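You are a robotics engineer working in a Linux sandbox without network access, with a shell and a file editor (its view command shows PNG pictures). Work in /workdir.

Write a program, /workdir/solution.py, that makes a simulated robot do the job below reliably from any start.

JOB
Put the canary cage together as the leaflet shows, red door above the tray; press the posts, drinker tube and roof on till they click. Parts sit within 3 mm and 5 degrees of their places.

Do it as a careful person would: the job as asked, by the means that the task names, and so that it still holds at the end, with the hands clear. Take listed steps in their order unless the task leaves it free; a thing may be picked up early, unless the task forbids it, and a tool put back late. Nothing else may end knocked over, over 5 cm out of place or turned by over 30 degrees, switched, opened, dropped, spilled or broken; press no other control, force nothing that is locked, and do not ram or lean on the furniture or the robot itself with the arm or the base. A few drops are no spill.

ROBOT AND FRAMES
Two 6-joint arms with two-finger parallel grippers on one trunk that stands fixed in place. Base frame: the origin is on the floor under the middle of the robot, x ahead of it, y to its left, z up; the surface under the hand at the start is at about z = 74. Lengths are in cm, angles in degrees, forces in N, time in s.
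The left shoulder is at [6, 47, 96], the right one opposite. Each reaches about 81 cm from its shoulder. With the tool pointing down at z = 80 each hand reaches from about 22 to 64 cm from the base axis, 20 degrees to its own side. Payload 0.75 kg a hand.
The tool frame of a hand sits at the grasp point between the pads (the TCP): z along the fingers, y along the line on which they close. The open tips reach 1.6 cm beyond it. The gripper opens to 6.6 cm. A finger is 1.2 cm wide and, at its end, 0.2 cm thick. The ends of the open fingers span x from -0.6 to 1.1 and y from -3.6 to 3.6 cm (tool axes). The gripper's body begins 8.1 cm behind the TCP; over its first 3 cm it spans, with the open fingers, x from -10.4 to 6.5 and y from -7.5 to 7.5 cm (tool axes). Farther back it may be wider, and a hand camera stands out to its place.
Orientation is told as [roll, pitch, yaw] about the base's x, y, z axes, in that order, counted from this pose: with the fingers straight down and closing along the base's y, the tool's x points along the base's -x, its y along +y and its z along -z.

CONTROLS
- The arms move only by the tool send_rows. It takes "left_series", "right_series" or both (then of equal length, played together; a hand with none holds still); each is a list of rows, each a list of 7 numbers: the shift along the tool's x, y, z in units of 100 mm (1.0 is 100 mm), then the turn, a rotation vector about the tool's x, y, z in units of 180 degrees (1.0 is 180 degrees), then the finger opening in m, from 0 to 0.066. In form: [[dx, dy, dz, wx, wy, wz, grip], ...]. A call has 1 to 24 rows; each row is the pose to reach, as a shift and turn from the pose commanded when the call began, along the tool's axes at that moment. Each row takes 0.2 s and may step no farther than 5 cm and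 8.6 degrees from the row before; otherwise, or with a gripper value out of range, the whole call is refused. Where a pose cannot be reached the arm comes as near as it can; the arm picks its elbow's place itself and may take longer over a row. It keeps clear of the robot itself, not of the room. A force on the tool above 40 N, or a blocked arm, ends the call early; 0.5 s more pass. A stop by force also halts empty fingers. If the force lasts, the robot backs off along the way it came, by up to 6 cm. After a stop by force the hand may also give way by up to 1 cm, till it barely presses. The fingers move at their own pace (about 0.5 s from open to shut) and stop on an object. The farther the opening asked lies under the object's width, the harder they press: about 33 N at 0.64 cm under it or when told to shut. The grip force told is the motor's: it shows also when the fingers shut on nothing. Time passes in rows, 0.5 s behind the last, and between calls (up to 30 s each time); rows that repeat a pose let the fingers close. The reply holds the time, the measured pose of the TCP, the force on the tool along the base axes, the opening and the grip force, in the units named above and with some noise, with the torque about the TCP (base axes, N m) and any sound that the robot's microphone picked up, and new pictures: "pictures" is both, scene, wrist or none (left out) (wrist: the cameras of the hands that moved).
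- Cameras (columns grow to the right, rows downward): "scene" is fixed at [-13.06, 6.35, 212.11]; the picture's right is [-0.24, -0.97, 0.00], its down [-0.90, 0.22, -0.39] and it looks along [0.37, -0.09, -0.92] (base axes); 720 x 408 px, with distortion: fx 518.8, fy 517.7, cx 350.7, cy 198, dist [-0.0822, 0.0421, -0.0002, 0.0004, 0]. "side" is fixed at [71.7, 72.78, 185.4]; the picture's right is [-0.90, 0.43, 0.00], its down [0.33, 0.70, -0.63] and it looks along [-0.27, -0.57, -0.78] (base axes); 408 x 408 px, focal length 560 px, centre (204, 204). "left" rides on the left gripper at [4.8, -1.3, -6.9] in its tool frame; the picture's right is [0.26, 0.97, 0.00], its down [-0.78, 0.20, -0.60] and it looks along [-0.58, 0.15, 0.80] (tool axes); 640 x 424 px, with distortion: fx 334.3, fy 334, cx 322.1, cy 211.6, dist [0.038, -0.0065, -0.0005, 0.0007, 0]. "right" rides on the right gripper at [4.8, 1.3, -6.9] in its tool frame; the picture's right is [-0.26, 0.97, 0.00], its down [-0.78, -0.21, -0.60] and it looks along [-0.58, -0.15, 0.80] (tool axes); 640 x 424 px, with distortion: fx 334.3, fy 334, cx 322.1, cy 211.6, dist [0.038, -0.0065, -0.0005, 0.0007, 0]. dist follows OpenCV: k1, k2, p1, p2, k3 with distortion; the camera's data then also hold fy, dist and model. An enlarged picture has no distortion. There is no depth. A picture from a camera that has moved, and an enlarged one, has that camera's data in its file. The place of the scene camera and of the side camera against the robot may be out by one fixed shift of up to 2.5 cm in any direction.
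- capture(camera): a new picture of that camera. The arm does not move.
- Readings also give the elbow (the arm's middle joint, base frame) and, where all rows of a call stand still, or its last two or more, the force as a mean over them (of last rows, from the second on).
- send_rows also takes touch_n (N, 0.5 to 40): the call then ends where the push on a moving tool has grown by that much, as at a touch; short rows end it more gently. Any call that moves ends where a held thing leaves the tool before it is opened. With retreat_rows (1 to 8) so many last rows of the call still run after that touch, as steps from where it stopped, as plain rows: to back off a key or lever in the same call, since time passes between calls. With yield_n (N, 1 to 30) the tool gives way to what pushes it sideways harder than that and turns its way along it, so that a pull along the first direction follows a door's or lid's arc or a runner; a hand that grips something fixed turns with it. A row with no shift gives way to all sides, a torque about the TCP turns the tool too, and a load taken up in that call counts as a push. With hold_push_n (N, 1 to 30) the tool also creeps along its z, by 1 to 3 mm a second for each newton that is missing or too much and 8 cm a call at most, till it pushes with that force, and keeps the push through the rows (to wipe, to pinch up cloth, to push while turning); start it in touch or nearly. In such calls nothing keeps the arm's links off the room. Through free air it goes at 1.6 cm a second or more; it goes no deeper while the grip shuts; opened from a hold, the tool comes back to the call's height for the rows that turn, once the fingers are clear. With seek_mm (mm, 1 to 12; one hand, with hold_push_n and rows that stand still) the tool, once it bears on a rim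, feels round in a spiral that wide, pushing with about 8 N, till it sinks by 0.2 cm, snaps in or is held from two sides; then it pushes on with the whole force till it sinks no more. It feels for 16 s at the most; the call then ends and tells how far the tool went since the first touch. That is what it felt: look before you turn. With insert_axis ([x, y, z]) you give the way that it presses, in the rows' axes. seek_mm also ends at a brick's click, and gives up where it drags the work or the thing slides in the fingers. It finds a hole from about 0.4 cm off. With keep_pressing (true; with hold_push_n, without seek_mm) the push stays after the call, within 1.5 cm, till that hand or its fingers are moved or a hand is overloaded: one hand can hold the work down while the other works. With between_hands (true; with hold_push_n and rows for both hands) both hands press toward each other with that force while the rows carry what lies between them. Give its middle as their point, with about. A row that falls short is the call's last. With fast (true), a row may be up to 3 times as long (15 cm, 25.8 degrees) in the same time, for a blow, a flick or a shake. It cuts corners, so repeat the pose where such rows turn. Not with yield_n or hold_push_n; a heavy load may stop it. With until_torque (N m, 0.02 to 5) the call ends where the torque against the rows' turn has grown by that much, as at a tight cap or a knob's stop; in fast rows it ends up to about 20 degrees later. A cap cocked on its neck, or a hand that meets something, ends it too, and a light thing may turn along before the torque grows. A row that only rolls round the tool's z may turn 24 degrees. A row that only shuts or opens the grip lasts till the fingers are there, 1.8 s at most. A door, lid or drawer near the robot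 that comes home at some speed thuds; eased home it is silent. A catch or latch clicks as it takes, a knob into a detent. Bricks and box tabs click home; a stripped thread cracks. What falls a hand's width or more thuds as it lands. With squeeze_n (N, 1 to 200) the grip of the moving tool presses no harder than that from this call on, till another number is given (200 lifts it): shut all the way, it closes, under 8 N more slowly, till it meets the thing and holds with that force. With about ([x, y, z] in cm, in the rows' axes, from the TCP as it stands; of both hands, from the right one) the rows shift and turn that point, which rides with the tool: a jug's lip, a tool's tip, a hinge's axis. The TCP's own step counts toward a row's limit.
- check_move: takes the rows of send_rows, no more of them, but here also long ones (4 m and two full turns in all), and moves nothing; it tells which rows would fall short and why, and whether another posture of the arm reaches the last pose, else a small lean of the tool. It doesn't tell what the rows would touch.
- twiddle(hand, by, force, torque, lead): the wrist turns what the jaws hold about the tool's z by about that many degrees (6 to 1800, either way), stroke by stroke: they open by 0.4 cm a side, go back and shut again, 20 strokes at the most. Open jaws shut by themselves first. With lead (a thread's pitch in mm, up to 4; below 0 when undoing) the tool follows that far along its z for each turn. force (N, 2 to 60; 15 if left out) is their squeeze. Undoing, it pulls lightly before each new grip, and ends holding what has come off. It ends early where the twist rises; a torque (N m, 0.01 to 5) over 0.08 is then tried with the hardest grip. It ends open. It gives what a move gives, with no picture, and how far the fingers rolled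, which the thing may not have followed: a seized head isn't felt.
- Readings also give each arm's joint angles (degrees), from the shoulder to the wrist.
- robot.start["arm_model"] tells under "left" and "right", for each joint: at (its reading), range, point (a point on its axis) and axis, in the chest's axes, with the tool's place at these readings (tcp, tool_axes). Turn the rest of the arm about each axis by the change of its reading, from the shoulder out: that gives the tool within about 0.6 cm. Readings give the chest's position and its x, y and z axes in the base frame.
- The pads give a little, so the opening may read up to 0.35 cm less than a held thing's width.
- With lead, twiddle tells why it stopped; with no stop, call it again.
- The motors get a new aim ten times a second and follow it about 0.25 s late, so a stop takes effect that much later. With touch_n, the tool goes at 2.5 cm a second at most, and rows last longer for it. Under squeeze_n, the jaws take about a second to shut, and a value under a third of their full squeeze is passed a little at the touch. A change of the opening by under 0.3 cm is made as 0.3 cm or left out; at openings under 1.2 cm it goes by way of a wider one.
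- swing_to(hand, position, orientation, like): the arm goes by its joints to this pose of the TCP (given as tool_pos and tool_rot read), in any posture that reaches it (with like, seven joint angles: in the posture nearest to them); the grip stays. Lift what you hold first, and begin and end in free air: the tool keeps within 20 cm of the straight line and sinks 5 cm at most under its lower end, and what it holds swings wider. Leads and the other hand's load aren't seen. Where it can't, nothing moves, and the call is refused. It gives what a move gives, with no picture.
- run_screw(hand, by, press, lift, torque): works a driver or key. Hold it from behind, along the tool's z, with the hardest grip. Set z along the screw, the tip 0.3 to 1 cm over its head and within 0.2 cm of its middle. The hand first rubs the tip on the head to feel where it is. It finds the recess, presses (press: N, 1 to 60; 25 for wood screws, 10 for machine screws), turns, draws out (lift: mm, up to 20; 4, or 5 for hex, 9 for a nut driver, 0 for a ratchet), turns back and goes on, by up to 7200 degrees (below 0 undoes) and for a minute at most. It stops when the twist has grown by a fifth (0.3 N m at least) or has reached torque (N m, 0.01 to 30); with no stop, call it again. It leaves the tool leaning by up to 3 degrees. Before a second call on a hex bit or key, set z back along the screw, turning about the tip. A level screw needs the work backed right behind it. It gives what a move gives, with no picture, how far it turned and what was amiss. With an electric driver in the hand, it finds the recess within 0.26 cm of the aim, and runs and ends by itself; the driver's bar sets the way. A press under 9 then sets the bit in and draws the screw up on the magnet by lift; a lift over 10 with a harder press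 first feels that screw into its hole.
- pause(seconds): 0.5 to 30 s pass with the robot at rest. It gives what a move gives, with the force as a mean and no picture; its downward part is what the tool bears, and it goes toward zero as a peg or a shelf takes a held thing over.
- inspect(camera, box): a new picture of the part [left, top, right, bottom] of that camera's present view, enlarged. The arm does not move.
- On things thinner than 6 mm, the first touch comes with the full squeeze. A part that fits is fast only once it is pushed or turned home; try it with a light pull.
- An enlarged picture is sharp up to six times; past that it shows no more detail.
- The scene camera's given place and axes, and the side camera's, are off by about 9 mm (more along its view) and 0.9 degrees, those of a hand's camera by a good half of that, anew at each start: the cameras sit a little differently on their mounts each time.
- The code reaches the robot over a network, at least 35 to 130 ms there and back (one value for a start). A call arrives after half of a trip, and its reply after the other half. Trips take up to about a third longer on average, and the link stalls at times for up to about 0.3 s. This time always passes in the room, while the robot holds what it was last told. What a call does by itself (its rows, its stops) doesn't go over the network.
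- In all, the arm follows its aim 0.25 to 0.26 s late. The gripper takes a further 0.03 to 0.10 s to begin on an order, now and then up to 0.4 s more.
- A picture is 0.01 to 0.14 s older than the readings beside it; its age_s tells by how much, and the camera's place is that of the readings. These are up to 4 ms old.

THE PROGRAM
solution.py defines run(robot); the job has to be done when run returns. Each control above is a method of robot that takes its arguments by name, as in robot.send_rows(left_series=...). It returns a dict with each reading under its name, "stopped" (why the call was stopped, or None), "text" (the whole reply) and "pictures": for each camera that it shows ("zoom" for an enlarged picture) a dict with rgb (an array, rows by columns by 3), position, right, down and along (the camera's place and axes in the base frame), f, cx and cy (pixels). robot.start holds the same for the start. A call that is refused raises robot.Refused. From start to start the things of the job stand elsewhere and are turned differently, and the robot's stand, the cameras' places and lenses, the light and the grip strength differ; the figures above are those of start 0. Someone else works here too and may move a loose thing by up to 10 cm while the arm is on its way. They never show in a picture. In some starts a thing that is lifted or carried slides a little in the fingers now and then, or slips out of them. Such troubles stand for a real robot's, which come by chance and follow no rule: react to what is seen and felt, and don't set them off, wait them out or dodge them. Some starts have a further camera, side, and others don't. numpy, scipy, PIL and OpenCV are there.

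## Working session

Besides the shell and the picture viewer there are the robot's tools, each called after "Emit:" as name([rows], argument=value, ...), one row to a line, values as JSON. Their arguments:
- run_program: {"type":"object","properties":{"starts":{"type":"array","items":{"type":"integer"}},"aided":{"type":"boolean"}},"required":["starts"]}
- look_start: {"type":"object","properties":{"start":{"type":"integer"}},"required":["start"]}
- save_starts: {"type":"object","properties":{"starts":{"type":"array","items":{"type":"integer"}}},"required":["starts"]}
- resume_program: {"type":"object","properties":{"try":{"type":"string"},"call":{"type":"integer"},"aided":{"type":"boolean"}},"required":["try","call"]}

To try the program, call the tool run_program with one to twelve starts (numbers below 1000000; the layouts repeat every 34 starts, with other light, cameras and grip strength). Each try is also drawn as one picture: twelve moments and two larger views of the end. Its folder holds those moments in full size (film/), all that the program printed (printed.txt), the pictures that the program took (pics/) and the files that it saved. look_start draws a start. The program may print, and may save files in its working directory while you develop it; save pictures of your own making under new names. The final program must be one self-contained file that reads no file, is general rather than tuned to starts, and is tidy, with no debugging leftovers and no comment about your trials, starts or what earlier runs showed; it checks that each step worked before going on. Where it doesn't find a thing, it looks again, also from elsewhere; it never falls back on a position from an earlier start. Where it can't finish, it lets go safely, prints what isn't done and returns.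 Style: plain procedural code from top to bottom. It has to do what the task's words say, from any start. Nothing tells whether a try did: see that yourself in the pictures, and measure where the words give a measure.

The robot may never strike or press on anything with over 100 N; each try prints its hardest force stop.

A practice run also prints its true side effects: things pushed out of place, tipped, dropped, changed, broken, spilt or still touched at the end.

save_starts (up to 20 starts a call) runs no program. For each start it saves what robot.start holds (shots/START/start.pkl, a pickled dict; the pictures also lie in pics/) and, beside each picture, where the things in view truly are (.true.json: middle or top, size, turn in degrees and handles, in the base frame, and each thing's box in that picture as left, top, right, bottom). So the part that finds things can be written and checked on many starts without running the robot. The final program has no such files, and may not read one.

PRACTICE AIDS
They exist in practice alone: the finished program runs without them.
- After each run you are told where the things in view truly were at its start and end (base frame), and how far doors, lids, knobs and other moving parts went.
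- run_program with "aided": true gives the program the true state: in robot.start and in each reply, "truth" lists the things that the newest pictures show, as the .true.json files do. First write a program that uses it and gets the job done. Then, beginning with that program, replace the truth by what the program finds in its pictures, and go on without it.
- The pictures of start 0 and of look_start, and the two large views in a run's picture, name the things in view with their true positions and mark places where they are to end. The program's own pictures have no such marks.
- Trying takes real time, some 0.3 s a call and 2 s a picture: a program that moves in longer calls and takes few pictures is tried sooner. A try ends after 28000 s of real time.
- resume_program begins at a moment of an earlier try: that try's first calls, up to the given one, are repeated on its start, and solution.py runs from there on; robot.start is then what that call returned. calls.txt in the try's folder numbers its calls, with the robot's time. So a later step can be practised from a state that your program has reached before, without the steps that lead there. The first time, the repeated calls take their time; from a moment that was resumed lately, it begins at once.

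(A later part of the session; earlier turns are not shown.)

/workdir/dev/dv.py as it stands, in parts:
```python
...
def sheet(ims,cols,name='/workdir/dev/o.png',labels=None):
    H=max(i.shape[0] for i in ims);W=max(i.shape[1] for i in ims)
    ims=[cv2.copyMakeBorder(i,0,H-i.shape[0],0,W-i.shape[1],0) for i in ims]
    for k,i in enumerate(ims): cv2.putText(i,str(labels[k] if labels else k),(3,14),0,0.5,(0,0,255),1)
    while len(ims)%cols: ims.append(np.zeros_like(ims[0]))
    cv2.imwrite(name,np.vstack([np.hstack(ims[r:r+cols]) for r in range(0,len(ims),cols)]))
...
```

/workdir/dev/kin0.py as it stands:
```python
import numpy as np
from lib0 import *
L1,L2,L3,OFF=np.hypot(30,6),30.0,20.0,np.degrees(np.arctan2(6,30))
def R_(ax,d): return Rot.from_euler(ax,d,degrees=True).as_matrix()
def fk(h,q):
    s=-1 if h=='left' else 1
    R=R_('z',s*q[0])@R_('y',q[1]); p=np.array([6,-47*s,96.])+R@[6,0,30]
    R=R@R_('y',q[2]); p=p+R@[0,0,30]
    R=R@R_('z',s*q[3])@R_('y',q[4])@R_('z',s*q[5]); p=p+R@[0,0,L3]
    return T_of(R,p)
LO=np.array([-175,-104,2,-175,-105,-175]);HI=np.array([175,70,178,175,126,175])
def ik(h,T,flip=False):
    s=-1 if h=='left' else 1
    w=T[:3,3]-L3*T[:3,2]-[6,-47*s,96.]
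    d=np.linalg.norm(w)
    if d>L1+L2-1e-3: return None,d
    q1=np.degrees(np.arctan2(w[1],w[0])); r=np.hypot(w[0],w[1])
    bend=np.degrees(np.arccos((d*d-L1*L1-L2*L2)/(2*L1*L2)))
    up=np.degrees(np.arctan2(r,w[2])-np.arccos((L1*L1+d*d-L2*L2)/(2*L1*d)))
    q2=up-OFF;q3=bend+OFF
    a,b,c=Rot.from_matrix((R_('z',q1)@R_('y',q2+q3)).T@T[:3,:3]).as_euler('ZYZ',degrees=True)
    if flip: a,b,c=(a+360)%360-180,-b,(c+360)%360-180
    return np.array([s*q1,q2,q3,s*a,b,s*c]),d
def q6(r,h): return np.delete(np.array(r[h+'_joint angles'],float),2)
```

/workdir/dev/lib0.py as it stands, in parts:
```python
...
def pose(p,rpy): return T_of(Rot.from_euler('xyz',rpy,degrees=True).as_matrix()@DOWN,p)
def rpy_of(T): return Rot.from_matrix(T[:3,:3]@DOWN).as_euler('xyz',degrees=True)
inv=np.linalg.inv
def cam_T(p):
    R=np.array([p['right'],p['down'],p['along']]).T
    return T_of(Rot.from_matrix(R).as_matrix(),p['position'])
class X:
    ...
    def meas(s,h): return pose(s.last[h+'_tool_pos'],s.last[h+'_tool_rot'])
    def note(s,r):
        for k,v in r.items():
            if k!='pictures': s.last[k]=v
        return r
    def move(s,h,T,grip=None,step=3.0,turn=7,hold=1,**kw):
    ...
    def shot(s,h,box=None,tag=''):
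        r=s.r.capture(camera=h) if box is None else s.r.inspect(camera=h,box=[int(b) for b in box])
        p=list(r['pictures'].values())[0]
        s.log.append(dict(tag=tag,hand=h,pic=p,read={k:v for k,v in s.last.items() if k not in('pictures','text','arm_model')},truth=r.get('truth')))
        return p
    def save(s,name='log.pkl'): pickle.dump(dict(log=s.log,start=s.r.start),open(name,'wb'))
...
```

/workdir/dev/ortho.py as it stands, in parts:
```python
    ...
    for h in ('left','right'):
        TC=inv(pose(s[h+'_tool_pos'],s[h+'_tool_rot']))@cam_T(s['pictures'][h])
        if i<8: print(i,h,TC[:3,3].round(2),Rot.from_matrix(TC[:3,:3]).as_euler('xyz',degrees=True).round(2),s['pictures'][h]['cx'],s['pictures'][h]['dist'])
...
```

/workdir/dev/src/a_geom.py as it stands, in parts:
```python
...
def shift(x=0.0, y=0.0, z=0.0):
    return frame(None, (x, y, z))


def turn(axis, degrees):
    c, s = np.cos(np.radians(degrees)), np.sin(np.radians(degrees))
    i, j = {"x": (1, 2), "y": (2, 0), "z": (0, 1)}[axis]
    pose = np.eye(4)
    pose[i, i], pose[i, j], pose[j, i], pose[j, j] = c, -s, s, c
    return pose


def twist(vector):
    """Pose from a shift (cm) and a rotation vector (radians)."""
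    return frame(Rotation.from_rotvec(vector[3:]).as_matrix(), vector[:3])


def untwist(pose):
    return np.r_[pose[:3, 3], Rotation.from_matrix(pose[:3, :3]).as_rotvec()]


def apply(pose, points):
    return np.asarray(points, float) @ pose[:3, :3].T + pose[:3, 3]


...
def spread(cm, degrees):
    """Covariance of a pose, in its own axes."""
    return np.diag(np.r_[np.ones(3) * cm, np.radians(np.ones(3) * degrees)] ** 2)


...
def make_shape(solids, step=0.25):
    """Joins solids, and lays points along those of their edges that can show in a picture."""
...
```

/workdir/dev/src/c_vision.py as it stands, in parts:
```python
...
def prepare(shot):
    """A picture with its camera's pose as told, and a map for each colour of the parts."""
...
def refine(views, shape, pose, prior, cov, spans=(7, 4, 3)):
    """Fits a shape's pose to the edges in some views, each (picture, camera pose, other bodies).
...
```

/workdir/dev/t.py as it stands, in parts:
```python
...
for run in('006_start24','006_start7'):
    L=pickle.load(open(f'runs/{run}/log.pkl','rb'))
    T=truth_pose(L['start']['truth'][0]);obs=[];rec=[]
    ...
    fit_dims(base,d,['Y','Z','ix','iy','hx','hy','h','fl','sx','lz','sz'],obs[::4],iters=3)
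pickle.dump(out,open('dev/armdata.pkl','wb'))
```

```bash
cd /workdir; cat > dev/src/b_shapes.py <<'E'

# ---------------------------------------------------------------- the parts
# The cage's frame lies at the middle of the base's underside: x along it, the tray slot towards -y.

def base_shape():
    solids = [box((-11.4, 11.4), (-7.4, 7.4), (0.03, 0.3), GREEN), box((-9, 9), (5.2, 7.4), (0.3, 4.6), GREEN),
              box((-9, 9), (-7.4, -5.2), (2.1, 4.6), GREEN)]
    for s in (-1, 1):
        solids += [box((8.42 * s, 11.4 * s), (-7.4, 7.4), (0.3, 2.6), GREEN),
                   box((9 * s, 9.48 * s), (-7.4, 7.4), (2.6, 4.6), GREEN),
                   box((10.52 * s, 11.4 * s), (-7.4, 7.4), (2.6, 4.6), GREEN)]
        solids += [box((9.48 * s, 10.52 * s), ys, (2.6, 4.6), GREEN) for ys in ((-7.4, -6.52), (-5.48, 5.48), (6.52, 7.4))]
    return make_shape(solids)


BASE = base_shape()

E
cat > dev/t2.py <<'E'
import sys; sys.path.insert(0,'dev')
from dv import *
import kin0 as K
from scipy.optimize import least_squares
D=pickle.load(open('dev/armdata.pkl','rb'))
def chain(h,q):
    s=-1 if h=='left' else 1
    T=shift(6,-47*s,96);J=[]
    for ax,sg,a,off in zip('zyyzyz',(s,1,1,s,1,s),q,[(0,0,0),(6,0,30),(0,0,30),(0,0,0),(0,0,0),(0,0,20)]):
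        J.append((T[:3,3].copy(),T[:3,'xyz'.index(ax)]*sg));T=T@turn(ax,sg*a)@shift(*off)
    return T,J
def grav(h,q):
    T,J=chain(h,q)
    m=[(0.8,(J[1][0]+J[2][0])/2,1),(0.75,(J[2][0]+J[4][0])/2,3),(0.9,apply(T,[-1,0,-11]),5)]
    return np.array([sum(np.cross(p-J[j][0],[0,0,-9.81*mm])@J[j][1]/100 for mm,p,last in m if j<=last) for j in range(6)])
for run,rec in D.items():
  L=pickle.load(open(f'runs/{run}/log.pkl','rb'))['log']
  for r,e in zip(rec,L): r['pic']=e['pic']
  for h in('right','left'):
    R=[r for r in rec if r['hand']==h]
    print(run,h)
    TCs=np.array([untwist(inv(K.pose(R[0]['read'][h+'_tool_pos'],R[0]['read'][h+'_tool_rot']))@R[0]['cam']@inv(inv(K.pose(r['read'][h+'_tool_pos'],r['read'][h+'_tool_rot']))@r['cam'])) for r in R]);print(' TC scatter',TCs.std(0))
    TCs=np.array([untwist(inv(chain(h,K.q6(r['read'],h))[0])@K.pose(r['read'][h+'_tool_pos'],r['read'][h+'_tool_rot'])) for r in R]);print(' FK scatter',TCs.mean(0),TCs.std(0))
    def pred(x,r,mode):
        q=K.q6(r['read'],h);g=r.setdefault('g',grav(h,q))
        dq=x[:6].copy()
        if mode>0: dq+=x[15:21]*(g-[0,7,3,0,0,0])
        if mode>1: dq+=x[21:27]*np.tanh(g/0.05)*[0,0,0,1,1,1]
        cam=chain(h,q+dq)[0]@inv(chain(h,q)[0])@r['cam']@twist(x[6:12]*[1,1,1,.0175,.0175,.0175])
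        return inv(cam)@r['T']@shift(x[12]*.05,x[13]*.05)@turn('z',x[14]*.3)
    def model(x,r,mode): return untwist(inv(r['rel'])@pred(x,r,mode))*[1,1,1,57.3,57.3,57.3]
    def solve(mode):
        return least_squares(lambda x:np.r_[np.concatenate([model(x,r,mode)*[1,1,1,.3,.3,.3] for r in R]),x*0.02,x[12:15]*.05],np.zeros(27),loss='cauchy',f_scale=.1).x
    x=solve(0)
    for r in R:
        P=pred(x,r,0);f=refine([(prepare(r['pic']),np.eye(4),[])],BASE,P,P,spread(1,3),spans=(5,3,3));r['rel']=f[0];r['share']=f[2]
    print(' share',np.round([r['share'] for r in R],2))
    for mode in(0,1,2):
        x=solve(mode)
        e=np.array([model(x,r,mode) for r in R])
        print(' mode',mode,'rms',e.std(0).round(3),'max',abs(e).max(0).round(2),'off',x[:6].round(2),'mount',x[6:12].round(2),'flex',x[15:21].round(2),'play',x[24:].round(2))
E
python3 dev/t2.py
```

```text
006_start24 right
 TC scatter [0.045 0.061 0.02  0.002 0.001 0.001]
 FK scatter [ 0.003 -0.025 -0.036  0.    -0.001  0.001] [0.04  0.041 0.031 0.001 0.001 0.001]
 share [0.85 0.67 0.62 0.69 0.82 0.68 0.83 0.83 0.68 0.78 0.82 0.75 0.77 0.84 0.71 0.64 0.72 0.79 0.6  0.74 0.8  0.71 0.69 0.84]
 mode 0 rms [0.053 0.056 0.061 0.41  0.24  0.069] max [0.13 0.16 0.19 1.2  0.53 0.15] off [ 1.71  0.    0.39 -2.95 -2.93 -0.19] mount [ 0.33 -0.05 -0.49  0.31  0.84 -0.92] flex [0. 0. 0. 0. 0. 0.] play [0. 0. 0.]
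 mode 1 rms [0.029 0.059 0.054 0.442 0.19  0.062] max [0.06 0.17 0.18 1.2  0.52 0.12] off [ 1.53 -0.44  1.   -2.94 -3.08 -0.49] mount [ 0.4  -0.02 -0.51  0.34  0.57 -0.71] flex [ 0.    0.07  0.11  0.24 -0.38 -1.29] play [0. 0. 0.]
 mode 2 rms [0.025 0.058 0.055 0.447 0.186 0.062] max [0.05 0.15 0.18 1.17 0.51 0.12] off [ 1.54 -0.48  0.96 -2.95 -3.09 -0.56] mount [ 0.41 -0.02 -0.49  0.36  0.54 -0.67] flex [ 0.    0.07  0.2   0.34 -0.07 -0.42] play [-0.02 -0.07 -0.05]
006_start24 left
 TC scatter [0.079 0.068 0.032 0.001 0.001 0.001]
 FK scatter [ 0.018  0.009 -0.053 -0.    -0.001 -0.001] [0.03  0.036 0.031 0.001 0.001 0.001]
 share [0.7  0.8  0.86 0.78 0.74 0.79 0.71 0.74 0.72 0.69 0.81 0.86 0.87 0.85 0.71 0.86 0.77 0.84 0.83 0.75 0.79 0.69 0.81 0.79]
 mode 0 rms [0.028 0.03  0.022 0.125 0.142 0.055] max [0.06 0.06 0.05 0.43 0.41 0.11] off [-1.21 -0.08 -0.08  2.3   1.04  0.98] mount [-0.41 -0.64 -0.07 -0.41  0.81 -1.1 ] flex [0. 0. 0. 0. 0. 0.] play [0. 0. 0.]
 mode 1 rms [0.028 0.026 0.021 0.114 0.139 0.05 ] max [0.06 0.05 0.05 0.35 0.39 0.11] off [-1.2  -0.02 -0.2   2.27  1.01  0.82] mount [-0.42 -0.62 -0.09 -0.4   0.92 -1.24] flex [-0.   -0.    0.08 -0.12  0.05 -0.55] play [0. 0. 0.]
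 mode 2 rms [0.028 0.023 0.021 0.112 0.139 0.048] max [0.07 0.05 0.05 0.34 0.38 0.11] off [-1.19 -0.03 -0.2   2.27  1.01  0.82] mount [-0.43 -0.62 -0.08 -0.39  0.92 -1.25] flex [ 0.    0.    0.08 -0.22  0.19 -0.05] play [ 0.03 -0.04 -0.04]
006_start7 right
 TC scatter [0.038 0.033 0.024 0.001 0.001 0.   ]
 FK scatter [ 0.008 -0.017 -0.043 -0.    -0.001  0.001] [0.03  0.035 0.024 0.001 0.001 0.001]
 share [0.89 0.69 0.77 0.63 0.85 0.77 0.75 0.76 0.71 0.73 0.72 0.68 0.71 0.79 0.74 0.81 0.72 0.87 0.84 0.74 0.73 0.9  0.86 0.62]
 mode 0 rms [0.025 0.034 0.042 0.231 0.117 0.048] max [0.05 0.08 0.11 0.58 0.29 0.14] off [-0.61 -0.19  0.45 -0.1   0.82 -0.42] mount [-0.28  0.46  0.64 -0.71 -0.04  0.39] flex [0. 0. 0. 0. 0. 0.] play [0. 0. 0.]
 mode 1 rms [0.021 0.039 0.037 0.218 0.13  0.045] max [0.05 0.1  0.1  0.53 0.36 0.1 ] off [-0.54 -0.01  0.17 -0.1   0.9  -0.37] mount [-0.3   0.46  0.64 -0.72  0.01  0.37] flex [-0.   -0.04  0.02 -0.05 -0.15  0.66] play [0. 0. 0.]
 mode 2 rms [0.021 0.039 0.037 0.217 0.13  0.045] max [0.05 0.1  0.1  0.53 0.35 0.1 ] off [-0.54 -0.    0.17 -0.1   0.91 -0.34] mount [-0.3   0.46  0.64 -0.72  0.03  0.35] flex [ 0.   -0.04  0.01 -0.05 -0.29 -0.12] play [-0.    0.03  0.06]
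006_start7 left
 TC scatter [0.047 0.068 0.02  0.001 0.001 0.001]
 FK scatter [ 0.013  0.02  -0.041 -0.    -0.001 -0.001] [0.034 0.032 0.027 0.001 0.001 0.001]
 share [0.72 0.81 0.81 0.83 0.71 0.84 0.81 0.78 0.79 0.78 0.73 0.85 0.7  0.8  0.87 0.84 0.84 0.76 0.79 0.63 0.79 0.82 0.81 0.91]
 mode 0 rms [0.036 0.038 0.062 0.107 0.13  0.098] max [0.07 0.13 0.2  0.23 0.32 0.26] off [-1.17  0.38 -0.64  3.26 -2.5   0.08] mount [-0.02 -0.12 -1.43  0.17  0.13 -0.72] flex [0. 0. 0. 0. 0. 0.] play [0. 0. 0.]
 mode 1 rms [0.037 0.038 0.056 0.101 0.13  0.101] max [0.09 0.13 0.18 0.24 0.37 0.3 ] off [-1.14  0.27 -0.66  3.26 -2.47  0.16] mount [-0.01 -0.14 -1.39  0.16  0.09 -0.68] flex [ 0.   -0.    0.1   0.18 -0.03 -0.75] play [0. 0. 0.]
 mode 2 rms [0.038 0.034 0.055 0.097 0.129 0.103] max [0.08 0.12 0.18 0.24 0.38 0.31] off [-1.13  0.25 -0.59  3.26 -2.5   0.17] mount [-0.01 -0.14 -1.39  0.16  0.08 -0.67] flex [-0.   -0.    0.05  0.1  -0.1  -0.11] play [ 0.03  0.05 -0.06]
```

```bash
cd /workdir; cat > solution.py <<'E'
import sys; sys.path.insert(0,'/workdir/dev')
from kin0 import *
def run(robot):
    sys.stdout=open('out.txt','w',buffering=1)
    np.set_printoptions(precision=2,suppress=True,linewidth=170)
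    x=X(robot);h='right'
    x.move('left',pose([32,48,108],[0,0,0]))
    T0=pose([38,-12,100],[20,-20,40])
    r=x.move(h,T0,hold=0)
    print(r['text'],list(r))
    def show(tag,T):
        qc=ik(h,T)[0]
        print(tag,'t',x.last['t'],'cmd',T[:3,3]-T0[:3,3],'meas',x.meas(h)[:3,3]-T0[:3,3],rpy_of(x.meas(h))-rpy_of(T0),'lag',q6(x.last,h)-qc,'F',x.last[h+'_ft_force'],x.last[h+'_wrist_torque'])
    for k in range(4):
        t0=time.time();x.note(robot.pause(seconds=0.5));show('pause %.2f'%(time.time()-t0),T0)
    for k in range(3):
        p=x.shot(h);print('cam',p['position'],p['along'],(inv(x.meas(h))@cam_T(p))[:3,3])
    def step(T,n=1):
        D=inv(x.cmd[h])@T;w=Rot.from_matrix(D[:3,:3]).as_rotvec(degrees=True)
        t0=time.time()
        x.note(robot.send_rows(right_series=[[*(D[:3,3]/10).tolist(),*(w/180).tolist(),0.066]]*n));x.cmd[h]=T;show('step %.2f'%(time.time()-t0),T)
    for ax in(2,0,1):
        for v in [1,2,3,4,5,4,3,2,1,0,-1,-2,-3,-4,-5,-4,-2,0]:
            T=T0.copy();T[ax,3]+=v*0.1;step(T)
        print()
    for k in range(4): step(T0,3)
    for d in([3,0,0],[0,3,0],[0,0,3],[0,0,-3]):
        T=T0.copy();T[:3,3]+=d;step(T,1);step(T0,1);step(T0,1);step(T0,6);print()
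    for g in(0.066,0.045,0.025,0.01,0.0):
        x.move(h,T0,grip=g,hold=3);x.shot(h,tag='finger');x.shot(h,[110,40,530,320],tag='finger')
    x.save()
E
```

```text
(no output)
```

Emit:
run_program(starts=[24], aided=true)

```text
start 24: the program ran to its end; ended at 84 s after 98 calls; force stops 0; side effects: none; picture: runs/007_start24/film.png
truly, at the start (base frame, cm): cage base middle [39.6, -5.4, 76.3], turned -93.0 degrees; dirt tray middle [29.0, 29.5, 75.0], turned -92.0 degrees; floor grille middle [29.8, -40.8, 75.1], turned -90.0 degrees; door panel middle [58.6, 27.0, 81.5], turned -113.0 degrees; clip panel middle [61.4, 25.8, 81.5], turned 67.0 degrees; end panel middle [56.1, 35.9, 81.5], turned -113.0 degrees; end panel middle [50.5, 22.6, 81.5], turned -113.0 degrees; perch middle [37.8, -31.5, 75.8], turned 1.0 degrees; perch middle [41.4, -31.5, 75.8], turned 1.0 degrees; cuttlebone middle [50.8, -16.4, 77.5], turned -86.0 degrees; seed feeder middle [36.2, -58.5, 76.0], turned -127.0 degrees; seed feeder middle [27.3, -55.7, 76.0], turned -156.0 degrees; drinker foot middle [31.4, 12.9, 76.1], turned -70.0 degrees; corner post middle [54.1, 8.0, 83.0], turned -78.0 degrees; corner post middle [55.2, 3.1, 83.0], turned -78.0 degrees; corner post middle [56.3, -1.8, 83.0], turned -78.0 degrees
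truly, at the end (base frame, cm): cage base middle [39.6, -5.4, 76.3], turned -93.0 degrees; dirt tray middle [29.0, 29.5, 75.0], turned -92.0 degrees; floor grille middle [29.8, -40.8, 75.1], turned -90.0 degrees; door panel middle [58.6, 27.0, 81.5], turned -113.0 degrees; clip panel middle [61.4, 25.8, 81.5], turned 67.0 degrees; end panel middle [56.1, 35.9, 81.5], turned -113.0 degrees; end panel middle [50.5, 22.6, 81.5], turned -113.0 degrees; perch middle [37.8, -31.5, 75.8], turned 1.0 degrees; perch middle [41.4, -31.5, 75.8], turned 1.0 degrees; cuttlebone middle [50.8, -16.4, 77.5], turned -86.0 degrees; seed feeder middle [36.2, -58.5, 76.0], turned -127.0 degrees; seed feeder middle [27.3, -55.7, 76.0], turned -156.0 degrees; drinker foot middle [31.4, 12.9, 76.1], turned -70.0 degrees; corner post middle [54.1, 8.0, 83.0], turned -78.0 degrees; corner post middle [55.2, 3.1, 83.0], turned -78.0 degrees; corner post middle [56.3, -1.8, 83.0], turned -78.0 degrees
```

```bash
cd /workdir; cat runs/007_start24/out.txt | cut -c1-190 | sed 's/  */ /g' | head -130
```

```text
left to [ 32. 48. 108.] [0. 0. 0.] err [-0.07 -0.4 -0.69] [-0.9 0.4 0.1] F [0.6, 0.2, -1.0] w 6.61 
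right to [ 38. -12. 100.] [ 20. -20. 40.] err [0. 0.07 0.06] [-0.2 0.4 -0.1] F [3.2, 2.5, 1.3] w 6.61 
t: 5.6
left_tool_pos: [31.92, 47.65, 107.33]
left_tool_rot: [-1.0, 0.5, 0.1]
left_ft_force: [0.7, -0.9, -1.7]
left_wrist_torque: [0.1, -0.07, 0.06]
left_gripper_width: 6.61
left_grasp_force: 0.1
left_joint angles: [-2.2, -18.5, 0.0, 106.6, 0.9, 92.4, -2.1]
left_elbow: [2.1, 46.92, 126.31]
right_tool_pos: [38.0, -11.93, 100.06]
right_tool_rot: [19.8, -19.6, 39.9]
right_ft_force: [3.2, 2.5, 1.3]
right_wrist_torque: [-0.09, 0.05, 0.01]
right_gripper_width: 6.61
right_grasp_force: 0.0
right_joint angles: [39.3, 10.8, 0.0, 91.8, 23.3, 60.1, -12.8]
right_elbow: [14.89, -39.69, 124.31]
right joints allow a turn about the tool's z of: [190.0, -160.0]
chest position: [0.01, -0.02, 95.99]
chest axes: [[1.0, 0.0, 0.0], [0.0, 1.0, 0.0], [0.0, 0.0, 1.0]] ['stopped', 'text', 't', 'left_tool_pos', 'left_tool_rot', 'left_ft_force', 'left_wrist_torque', 'left_gripper_width', 'left_g
pause 2.21 t 6.7 cmd [0. 0. 0.] meas [0.01 0.15 0.06] [0. 0.1 0.1] lag [ 0.14 0.32 -0.52 -0.02 0.25 0.1 ] F [3.9, 3.6, 2.0] [-0.11, 0.09, 0.01]
pause 1.09 t 7.8 cmd [0. 0. 0.] meas [0. 0.14 0.05] [0. 0.1 0.1] lag [ 0.14 0.32 -0.52 -0.02 0.25 0.1 ] F [3.7, 3.4, 1.8] [-0.11, 0.08, -0.02]
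pause 1.19 t 8.9 cmd [0. 0. 0.] meas [0. 0.13 0.04] [0. 0.1 0.1] lag [ 0.14 0.32 -0.52 -0.02 0.25 0.1 ] F [3.2, 3.5, 1.6] [-0.07, 0.06, -0.05]
pause 1.15 t 10.0 cmd [0. 0. 0.] meas [0. 0.12 0.03] [0. 0.1 0.1] lag [ 0.14 0.32 -0.52 -0.02 0.25 0.1 ] F [2.3, 2.3, 0.7] [-0.09, 0.07, -0.04]
cam [ 33.45 -17.22 104.97] [ 0.54 0.63 -0.56] [ 4.83 1.31 -6.97]
cam [ 33.45 -17.22 104.97] [ 0.54 0.63 -0.56] [ 4.83 1.31 -6.97]
cam [ 33.45 -17.22 104.97] [ 0.54 0.63 -0.56] [ 4.83 1.31 -6.97]
step 0.90 t 11.1 cmd [0. 0. 0.1] meas [0. 0.1 0.02] [0. 0.1 0.1] lag [ 0.14 0.36 -0.28 0.03 0.09 0.01] F [2.7, 3.2, 1.7] [-0.08, 0.07, 0.0]
step 1.58 t 11.9 cmd [0. 0. 0.2] meas [0. 0.1 0.02] [0. 0.1 0.1] lag [ 0.04 0.4 -0.14 0.07 -0.08 -0.07] F [0.6, 1.8, 0.3] [0.0, -0.01, -0.06]
step 0.91 t 12.7 cmd [0. 0. 0.3] meas [-0.04 0.1 0.01] [0. 0.2 0.1] lag [ 0.04 0.45 -0.01 0.11 -0.14 -0.25] F [2.1, 1.8, 0.2] [0.04, -0.07, -0.05]
step 0.95 t 13.5 cmd [0. 0. 0.4] meas [-0.08 0.05 -0.01] [0.1 0.4 0.2] lag [ 0.04 0.49 0.13 0.15 -0.11 -0.23] F [0.6, 0.7, -1.9] [0.07, -0.06, -0.02]
step 0.92 t 14.3 cmd [0. 0. 0.5] meas [-0.08 0.05 0. ] [0.1 0.4 0.2] lag [ 0.04 0.53 0.27 0.19 -0.27 -0.32] F [0.1, 1.5, -0.8] [0.01, -0.01, -0.04]
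step 1.09 t 15.1 cmd [0. 0. 0.4] meas [-0.07 0.04 0.01] [0.1 0.3 0.2] lag [ 0.04 0.49 0.13 0.15 -0.11 -0.33] F [2.4, 2.3, -0.6] [0.01, -0.04, 0.0]
step 0.97 t 15.9 cmd [0. 0. 0.3] meas [-0.03 0.06 0.02] [0. 0.2 0.1] lag [ 0.04 0.35 -0.01 0.11 -0.14 -0.25] F [3.5, 3.5, 0.6] [-0.07, 0.09, 0.05]
step 1.30 t 16.8 cmd [0. 0. 0.2] meas [-0.03 0.05 -0.06] [0.1 0.2 0. ] lag [ 0.04 0.3 0.06 0.07 -0.18 -0.17] F [4.1, 4.2, 1.1] [0.01, -0.04, -0.04]
step 1.79 t 17.6 cmd [0. 0. 0.1] meas [-0.07 0.05 -0.06] [0.1 0.2 0.1] lag [ 0.04 0.26 -0.08 0.13 0.09 -0.09] F [3.0, 3.5, 0.4] [0.01, -0.08, -0.06]
step 1.26 t 18.4 cmd [0. 0. 0.] meas [-0.08 0.06 -0.06] [0.2 0.2 0.1] lag [ 0.04 0.22 -0.22 0.18 0.25 -0.1 ] F [2.8, 1.8, 0.0] [-0.04, 0.04, -0.06]
step 0.87 t 19.2 cmd [ 0. 0. -0.1] meas [-0.06 0.08 -0.05] [0.2 0.1 0.1] lag [ 0.04 0.18 -0.36 0.14 0.32 -0.12] F [2.4, 2.2, 1.8] [-0.09, 0.06, -0.03]
step 1.12 t 20.0 cmd [ 0. 0. -0.2] meas [ 0.02 0.12 -0.02] [ 0.2 -0.2 0. ] lag [ 0.04 0.13 -0.39 0.1 0.18 -0.03] F [2.7, 2.4, 2.0] [-0.09, 0.09, -0.03]
step 0.99 t 20.8 cmd [ 0. 0. -0.3] meas [ 0.05 0.15 -0.02] [ 0.2 -0.3 0. ] lag [ 0.04 0.09 -0.53 0.16 0.15 -0.05] F [1.4, 2.0, 2.2] [-0.09, 0.06, 0.02]
step 1.05 t 21.6 cmd [ 0. 0. -0.4] meas [0.08 0.14 0.01] [ 0.2 -0.4 -0. ] lag [ 0.04 0.05 -0.66 0.11 0.21 -0.07] F [2.9, 1.8, 2.6] [-0.1, 0.09, -0.03]
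step 0.97 t 22.4 cmd [ 0. 0. -0.5] meas [0.11 0.16 0.01] [ 0.2 -0.6 0. ] lag [ 0.04 0. -0.7 0.17 0.27 -0.08] F [1.3, 0.4, 2.3] [-0.1, 0.09, -0.02]
step 1.55 t 23.2 cmd [ 0. 0. -0.4] meas [ 0.08 0.15 -0.08] [ 0.2 -0.5 0.1] lag [ 0.04 0.05 -0.56 0.21 0.11 -0.17] F [2.1, 1.4, 2.4] [-0.03, -0.03, -0.05]
step 0.97 t 24.0 cmd [ 0. 0. -0.2] meas [ 0.03 0.11 -0.11] [ 0.2 -0.3 0.1] lag [ 0.04 0.13 -0.19 0.3 -0.12 -0.33] F [3.5, 3.2, 1.7] [0.05, -0.03, -0.02]
step 1.01 t 24.8 cmd [0. 0. 0.] meas [-0.03 0.08 -0.14] [ 0.2 -0.1 0.2] lag [ 0.04 0.22 0.08 0.38 -0.25 -0.5 ] F [2.1, 2.2, -0.2] [0.07, -0.07, -0.01]

step 1.15 t 25.6 cmd [0.1 0. 0. ] meas [-0.1 0.06 -0.17] [0.2 0.1 0.3] lag [ 0.13 0.08 0.28 0.37 -0.03 -0.44] F [-1.4, -0.6, -1.1] [0.08, -0.04, -0.01]
step 1.02 t 26.4 cmd [0.2 0. 0. ] meas [-0.11 0.05 -0.16] [0.2 0.1 0.3] lag [ 0.22 -0.07 0.48 0.36 -0.12 -0.37] F [-3.7, -2.9, -1.4] [0.06, 0.0, -0.03]
step 0.99 t 27.2 cmd [0.3 0. 0. ] meas [-0.11 0.03 -0.15] [0.3 0.2 0.3] lag [ 0.21 -0.21 0.58 0.34 -0.11 -0.31] F [-5.6, -3.5, -1.9] [0.05, -0.07, -0.07]
step 0.93 t 28.0 cmd [0.4 0. 0. ] meas [ 0. -0.07 -0.05] [0.3 0.3 0.2] lag [ 0.1 -0.35 0.58 0.33 0.11 -0.24] F [-4.7, -3.0, -1.2] [0.06, -0.03, -0.1]
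step 1.70 t 28.8 cmd [0.5 0. 0. ] meas [ 0.06 -0.07 0.02] [0.3 0.2 0.2] lag [ 0.19 -0.4 0.58 0.32 0.12 -0.18] F [-5.6, -3.9, -1.9] [0.01, -0.03, -0.1]
step 0.83 t 29.6 cmd [0.4 0. 0. ] meas [ 0.08 -0.1 0.04] [0.3 0.2 0.1] lag [-0. -0.25 0.38 0.33 0.21 -0.24] F [-4.6, -4.0, -1.8] [0.05, -0.05, -0.02]
step 0.97 t 30.4 cmd [0.3 0. 0. ] meas [ 0.11 -0.09 0.06] [0.3 0.1 0.1] lag [-0.09 -0.11 0.18 0.34 0.29 -0.31] F [-0.2, -1.2, -0.3] [-0.03, 0.09, 0.02]
step 0.87 t 31.1 cmd [0.2 0. 0. ] meas [ 0.12 -0.08 0.06] [0.3 0.1 0.1] lag [-0.18 0.03 -0.02 0.36 0.28 -0.37] F [-0.5, -1.2, 0.2] [-0.03, 0.08, 0.07]
step 0.93 t 31.9 cmd [0.1 0. 0. ] meas [ 0.15 -0.08 0.07] [0.2 0. 0.1] lag [-0.27 0.18 -0.22 0.37 0.37 -0.44] F [1.6, 0.3, 0.4] [-0.01, 0.09, 0.09]
step 0.96 t 32.7 cmd [0. 0. 0.] meas [ 0.17 -0.07 0.07] [0.2 0. 0.1] lag [-0.36 0.32 -0.42 0.38 0.35 -0.5 ] F [1.4, 1.8, 1.4] [-0.01, 0.04, 0.11]
step 0.98 t 33.5 cmd [-0.1 0. 0. ] meas [ 0.18 -0.06 0.05] [ 0.2 -0.1 0. ] lag [-0.45 0.46 -0.62 0.3 0.34 -0.57] F [2.4, 2.5, 1.3] [-0.03, 0.08, 0.12]
step 1.44 t 34.3 cmd [-0.2 0. 0. ] meas [ 0.14 -0.09 -0.03] [0.2 0. 0. ] lag [-0.53 0.61 -0.62 0.31 0.32 -0.64] F [5.1, 2.8, 0.9] [-0.06, 0.02, 0.11]
step 1.08 t 35.1 cmd [-0.3 0. 0. ] meas [ 0.03 0.04 -0.04] [0.2 0. 0. ] lag [-0.32 0.65 -0.81 0.33 0.31 -0.4 ] F [4.7, 2.3, 1.2] [0.0, 0.06, 0.06]
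step 0.79 t 35.9 cmd [-0.4 0. 0. ] meas [-0.1 0.04 -0.23] [0.2 0.2 0. ] lag [-0.32 0.79 -0.61 0.34 0.19 -0.47] F [5.9, 3.9, 1.1] [-0.02, 0.04, 0.08]
step 0.84 t 36.7 cmd [-0.5 0. 0. ] meas [-0.24 0.06 -0.31] [0.2 0.3 0. ] lag [-0.21 0.93 -0.6 0.25 0.18 -0.34] F [6.9, 4.2, 1.5] [-0.01, 0.07, 0.1]
step 1.06 t 37.5 cmd [-0.4 0. 0. ] meas [-0.25 0.07 -0.32] [0.2 0.3 0. ] lag [-0.12 0.79 -0.41 0.24 0.09 -0.27] F [4.1, 1.9, 0.1] [0.02, 0.03, 0.02]
step 1.01 t 38.3 cmd [-0.2 0. 0. ] meas [-0.26 0.07 -0.31] [0.2 0.3 0. ] lag [ 0.07 0.51 -0.02 0.21 -0.08 -0.04] F [-0.4, 0.0, -2.0] [0.03, -0.08, -0.04]
step 1.18 t 39.2 cmd [0. 0. 0.] meas [-0.3 0.09 -0.33] [ 0.2 0.5 -0. ] lag [ 0.24 0.22 0.38 0.18 -0.05 0.1 ] F [-3.8, -2.0, -2.7] [0.02, -0.03, -0.12]

step 1.50 t 40.0 cmd [0. 0.1 0. ] meas [-0.29 0.09 -0.31] [ 0.2 0.5 -0. ] lag [ 0.13 0.1 0.44 0.23 -0.05 -0.04] F [-3.9, -2.6, -1.7] [0.02, -0.02, -0.06]
step 0.94 t 40.7 cmd [0. 0.2 0. ] meas [-0.28 0.1 -0.29] [ 0.2 0.4 -0. ] lag [ 0.03 -0.01 0.61 0.27 -0.05 -0.17] F [-2.9, -3.0, -1.8] [0.0, -0.05, -0.06]
step 0.87 t 41.5 cmd [0. 0.3 0. ] meas [-0.16 0.17 -0.04] [ 0.2 0.1 -0. ] lag [-0.08 -0.13 0.37 0.31 0.05 -0.3 ] F [-5.3, -4.8, -2.3] [0.04, -0.03, -0.02]
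step 1.03 t 42.3 cmd [0. 0.4 0. ] meas [-0.13 0.21 -0.06] [ 0.2 0.1 -0. ] lag [-0.19 -0.15 0.43 0.36 0.05 -0.44] F [-4.5, -5.0, -0.7] [0.08, -0.03, 0.02]
step 1.11 t 43.1 cmd [0. 0.5 0. ] meas [-0.12 0.22 -0.05] [ 0.2 0.1 -0. ] lag [-0.3 -0.27 0.6 0.4 0.05 -0.57] F [-4.4, -5.2, -1.6] [0.03, 0.02, 0.09]
step 0.93 t 43.9 cmd [0. 0.4 0. ] meas [-0.11 0.22 -0.04] [0.2 0.1 0.1] lag [-0.19 -0.15 0.43 0.36 0.05 -0.44] F [-3.6, -4.1, -1.8] [0.08, -0.06, -0.01]
step 1.04 t 44.7 cmd [0. 0.3 0. ] meas [-0.11 0.22 -0.04] [0.2 0.1 0.1] lag [-0.08 -0.03 0.17 0.31 0.05 -0.3 ] F [-1.5, -1.6, 0.0] [-0.02, 0.03, 0.05]
step 1.94 t 45.5 cmd [0. 0.2 0. ] meas [-0.11 0.22 -0.04] [0.2 0.1 0.1] lag [ 0.03 0.09 0.01 0.27 0.05 -0.17] F [0.6, 0.3, 1.2] [-0.07, 0.07, 0.01]
step 0.96 t 46.3 cmd [0. 0.1 0. ] meas [-0.11 0.22 -0.04] [0.2 0.1 0.1] lag [ 0.13 0.2 -0.16 0.23 0.05 -0.04] F [3.4, 2.4, 0.4] [-0.05, 0.07, -0.02]
step 0.75 t 47.1 cmd [0. 0. 0.] meas [-0.11 0.21 -0.05] [0.2 0.1 0.1] lag [ 0.24 0.32 -0.22 0.18 0.05 -0. ] F [2.8, 3.4, 2.1] [-0.07, 0.01, -0.05]
step 1.02 t 47.9 cmd [ 0. -0.1 0. ] meas [-0.1 0.14 -0.09] [0.2 0. 0.2] lag [ 0.25 0.44 -0.38 0.14 0.05 -0.17] F [3.9, 3.1, 1.0] [-0.04, 0.05, -0.01]
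step 0.79 t 48.7 cmd [ 0. -0.2 0. ] meas [-0.07 0.11 -0.13] [0.2 0.1 0.3] lag [ 0.26 0.55 -0.44 0.2 0.05 -0.13] F [3.7, 4.2, 1.5] [-0.07, 0.03, -0.01]
step 0.86 t 49.5 cmd [ 0. -0.3 0. ] meas [-0.03 -0.04 -0.26] [0.2 0.2 0.2] lag [ 0.17 0.67 -0.3 0.15 0.05 -0.2 ] F [4.8, 4.3, 1.0] [-0.05, -0.01, -0.03]
step 1.11 t 50.3 cmd [ 0. -0.4 0. ] meas [-0.03 -0.06 -0.27] [0.2 0.2 0.2] lag [ 0.28 0.78 -0.46 0.21 0.04 -0.06] F [4.4, 4.4, 1.7] [-0.03, 0.0, -0.07]
step 1.84 t 51.1 cmd [ 0. -0.5 0. ] meas [-0.07 -0.17 -0.35] [0.2 0.4 0.2] lag [ 0.4 0.8 -0.42 0.17 0.04 -0.03] F [6.6, 5.8, 0.8] [-0.03, -0.03, -0.06]
step 0.86 t 52.0 cmd [ 0. -0.4 0. ] meas [-0.05 -0.2 -0.35] [0.2 0.4 0.2] lag [ 0.18 0.68 -0.16 0.21 0.04 -0.16] F [2.9, 3.1, 0.0] [-0.04, 0.01, -0.03]
step 1.17 t 52.8 cmd [ 0. -0.2 0. ] meas [-0.08 -0.22 -0.35] [0.2 0.4 0.2] lag [-0.04 0.45 0.16 0.3 0.15 -0.43] F [0.1, 0.5, -1.6] [0.03, -0.07, 0.0]
step 1.03 t 53.5 cmd [0. 0. 0.] meas [-0.05 -0.22 -0.3 ] [0.2 0.4 0.1] lag [-0.26 0.12 0.38 0.38 0.15 -0.6 ] F [-3.9, -3.3, -2.7] [0.08, -0.07, 0.04]

step 1.44 t 54.8 cmd [0. 0. 0.] meas [-0.05 -0.19 -0.27] [0.2 0.4 0.1] lag [-0.26 0.12 0.28 0.38 0.15 -0.6 ] F [-3.0, -3.7, -2.1] [0.02, -0.04, 0.02]
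step 1.29 t 55.9 cmd [0. 0. 0.] meas [-0.04 -0.17 -0.24] [0.2 0.3 0.1] lag [-0.26 0.12 0.28 0.28 0.15 -0.5 ] F [-3.8, -3.3, -1.9] [0.08, -0.07, 0.0]
step 1.88 t 57.1 cmd [0. 0. 0.] meas [-0.03 -0.16 -0.22] [0.2 0.3 0.1] lag [-0.26 0.12 0.18 0.28 0.15 -0.5 ] F [-2.3, -3.6, -2.4] [0.06, -0.07, -0.01]
step 1.11 t 58.3 cmd [0. 0. 0.] meas [-0.05 -0.18 -0.19] [0.2 0.3 0.1] lag [-0.26 0.12 0.18 0.28 0.15 -0.5 ] F [-2.5, -2.5, -1.4] [0.03, -0.06, 0.01]
step 0.86 t 59.1 cmd [3. 0. 0.] meas [ 2.75 -0.17 -0.17] [ 0.2 0.3 -0.1] lag [-0.03 -0.21 0.8 0.18 -0.17 -0.19] F [-7.0, -4.4, -1.8] [0.04, -0.02, -0.08]
step 0.83 t 59.9 cmd [0. 0. 0.] meas [ 0.27 0.07 -0.5 ] [0.3 0.4 0.2] lag [-0.26 1.12 -0.52 0.48 0.15 -0.8 ] F [5.7, 4.3, 0.2] [0.01, 0.04, 0.04]
step 1.00 t 60.7 cmd [0. 0. 0.] meas [ 0.23 0.03 -0.53] [0.2 0.4 0.2] lag [-0.26 0.92 -0.32 0.48 -0.05 -0.8 ] F [5.2, 4.9, 1.3] [-0.04, 0.08, 0.13]
step 1.73 t 62.5 cmd [0. 0. 0.] meas [ 0.21 0.03 -0.51] [0.2 0.4 0.2] lag [-0.26 0.92 -0.22 0.48 -0.05 -0.8 ] F [6.0, 4.4, 0.2] [0.01, 0.02, 0.07]

step 1.62 t 63.3 cmd [0. 3. 0.] meas [-0.11 2.65 -0.05] [0.2 0.1 0.1] lag [-0.29 -0.34 0.66 0.42 0.05 -0.76] F [-4.8, -5.8, -2.5] [0.04, -0.06, 0.01]
step 1.22 t 64.1 cmd [0. 0. 0.] meas [ 0.08 0.29 -0.4 ] [ 0.1 0.5 -0. ] lag [ 0.14 1.02 -0.72 -0.02 0.15 0.2 ] F [6.5, 5.1, 0.7] [-0.06, 0.04, -0.06]
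step 1.07 t 64.9 cmd [0. 0. 0.] meas [ 0. 0.24 -0.39] [0.2 0.5 0.1] lag [ 0.14 0.92 -0.52 0.08 0.15 -0. ] F [5.7, 4.6, 0.3] [-0.12, 0.03, -0.06]
step 2.02 t 66.7 cmd [0. 0. 0.] meas [-0.01 0.21 -0.4 ] [0.2 0.6 0.1] lag [ 0.14 0.82 -0.42 0.08 0.15 -0. ] F [4.5, 5.7, 1.8] [-0.06, 0.03, -0.01]

step 0.94 t 67.5 cmd [0. 0. 3.] meas [-0.47 -0.13 2.02] [0.2 1.2 0.3] lag [ 0.14 0.34 1.4 0.42 -0.35 -0.52] F [-0.5, -0.9, -2.8] [0.05, -0.02, 0.0]
step 1.06 t 68.3 cmd [0. 0. 0.] meas [-0.24 -0.03 0.58] [ 0.1 -0.5 -0. ] lag [ 0.14 -0.78 0.08 0.08 0.15 0.1 ] F [0.5, 1.0, 2.9] [-0.07, 0.08, -0.05]
step 1.56 t 69.1 cmd [0. 0. 0.] meas [-0.24 -0.01 0.49] [ 0.2 -0.5 -0. ] lag [ 0.14 -0.78 0.28 0.08 -0.05 -0. ] F [0.7, 0.7, 2.1] [-0.03, -0.01, -0.06]
step 1.83 t 70.9 cmd [0. 0. 0.] meas [-0.25 -0.02 0.45] [ 0.2 -0.5 -0. ] lag [ 0.14 -0.68 0.28 0.18 -0.05 -0. ] F [0.0, 0.4, 1.5] [-0.04, 0.02, -0.06]

step 0.86 t 71.7 cmd [ 0. 0. -3.] meas [-0.22 0.06 -2.27] [ 0.1 -0.6 0.2] lag [ 0.14 -0.81 -0.22 0.06 0.31 0.02] F [1.0, 0.3, 1.7] [-0.09, 0.05, 0.0]
step 0.78 t 72.5 cmd [0. 0. 0.] meas [-0.4 -0.03 -0.92] [0.3 1.1 0.5] lag [ 0.14 0.62 0.78 0.38 -0.05 -0.6 ] F [-0.7, -0.2, -3.7] [0.04, -0.05, 0.04]
step 0.73 t 73.3 cmd [0. 0. 0.] meas [-0.41 -0.06 -0.84] [0.2 1.2 0.5] lag [ 0.14 0.62 0.58 0.38 0.15 -0.6 ] F [-0.8, -0.4, -3.4] [0.11, -0.1, 0.01]
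step 2.64 t 75.1 cmd [0. 0. 0.] meas [-0.36 -0.03 -0.76] [0.2 1.1 0.5] lag [ 0.14 0.62 0.58 0.38 0.15 -0.6 ] F [-0.1, 0.3, -3.6] [0.08, -0.06, 0.0]

right to [ 38. -12. 100.] [ 20. -20. 40.] err [-0.34 -0.03 -0.71] [0.2 1. 0.5] F [-0.3, 0.2, -2.9] w 6.61 
right to [ 38. -12. 100.] [ 20. -20. 40.] err [-0.34 -0.07 -0.68] [0.2 1.1 0.5] F [-2.0, -1.5, -3.7] w 4.51 
right to [ 38. -12. 100.] [ 20. -20. 40.] err [-0.34 -0.1 -0.63] [0.1 1.1 0.6] F [-1.9, -1.5, -2.8] w 2.48 
right to [ 38. -12. 100.] [ 20. -20. 40.] err [-0.3 -0.1 -0.59] [0. 1.1 0.4] F [-1.9, -1.9, -2.8] w 1.01 
right to [ 38. -12. 100.] [ 20. -20. 40.] err [-0.25 -0.12 -0.54] [0. 1.1 0.3] F [-2.0, -1.7, -2.3] w 0.0 
```

```bash
cd /workdir; for r in 006_start24 006_start7 007_start24; do stat -c '%y %n' runs/$r/solution.py runs/$r/pics/000_left.png runs/$r/log.pkl runs/$r/film.png; done; python3 - <<'E'
import sys; sys.path.insert(0,'dev')
from dv import *
L=pickle.load(open('runs/007_start24/log.pkl','rb'))['log']
F=[e for e in L if e['tag']=='finger']
sheet([np.clip((F[k]['pic']['rgb'][:,:,::-1]/255.)**.5*255,0,255).astype('u1') for k in(0,1,4,5,8,9)],2)
E
```

```text
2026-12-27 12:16:30.841282157 +0000 runs/006_start24/solution.py
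1970-01-01 00:00:00.000000000 +0000 runs/006_start24/pics/000_left.png
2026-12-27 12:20:50.067461456 +0000 runs/006_start24/log.pkl
1970-01-01 00:00:00.000000000 +0000 runs/006_start24/film.png
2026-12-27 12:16:33.657681699 +0000 runs/006_start7/solution.py
1970-01-01 00:00:00.000000000 +0000 runs/006_start7/pics/000_left.png
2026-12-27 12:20:40.523461885 +0000 runs/006_start7/log.pkl
1970-01-01 00:00:00.000000000 +0000 runs/006_start7/film.png
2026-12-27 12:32:54.941883662 +0000 runs/007_start24/solution.py
1970-01-01 00:00:00.000000000 +0000 runs/007_start24/pics/000_left.png
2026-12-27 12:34:55.823423474 +0000 runs/007_start24/log.pkl
1970-01-01 00:00:00.000000000 +0000 runs/007_start24/film.png
```

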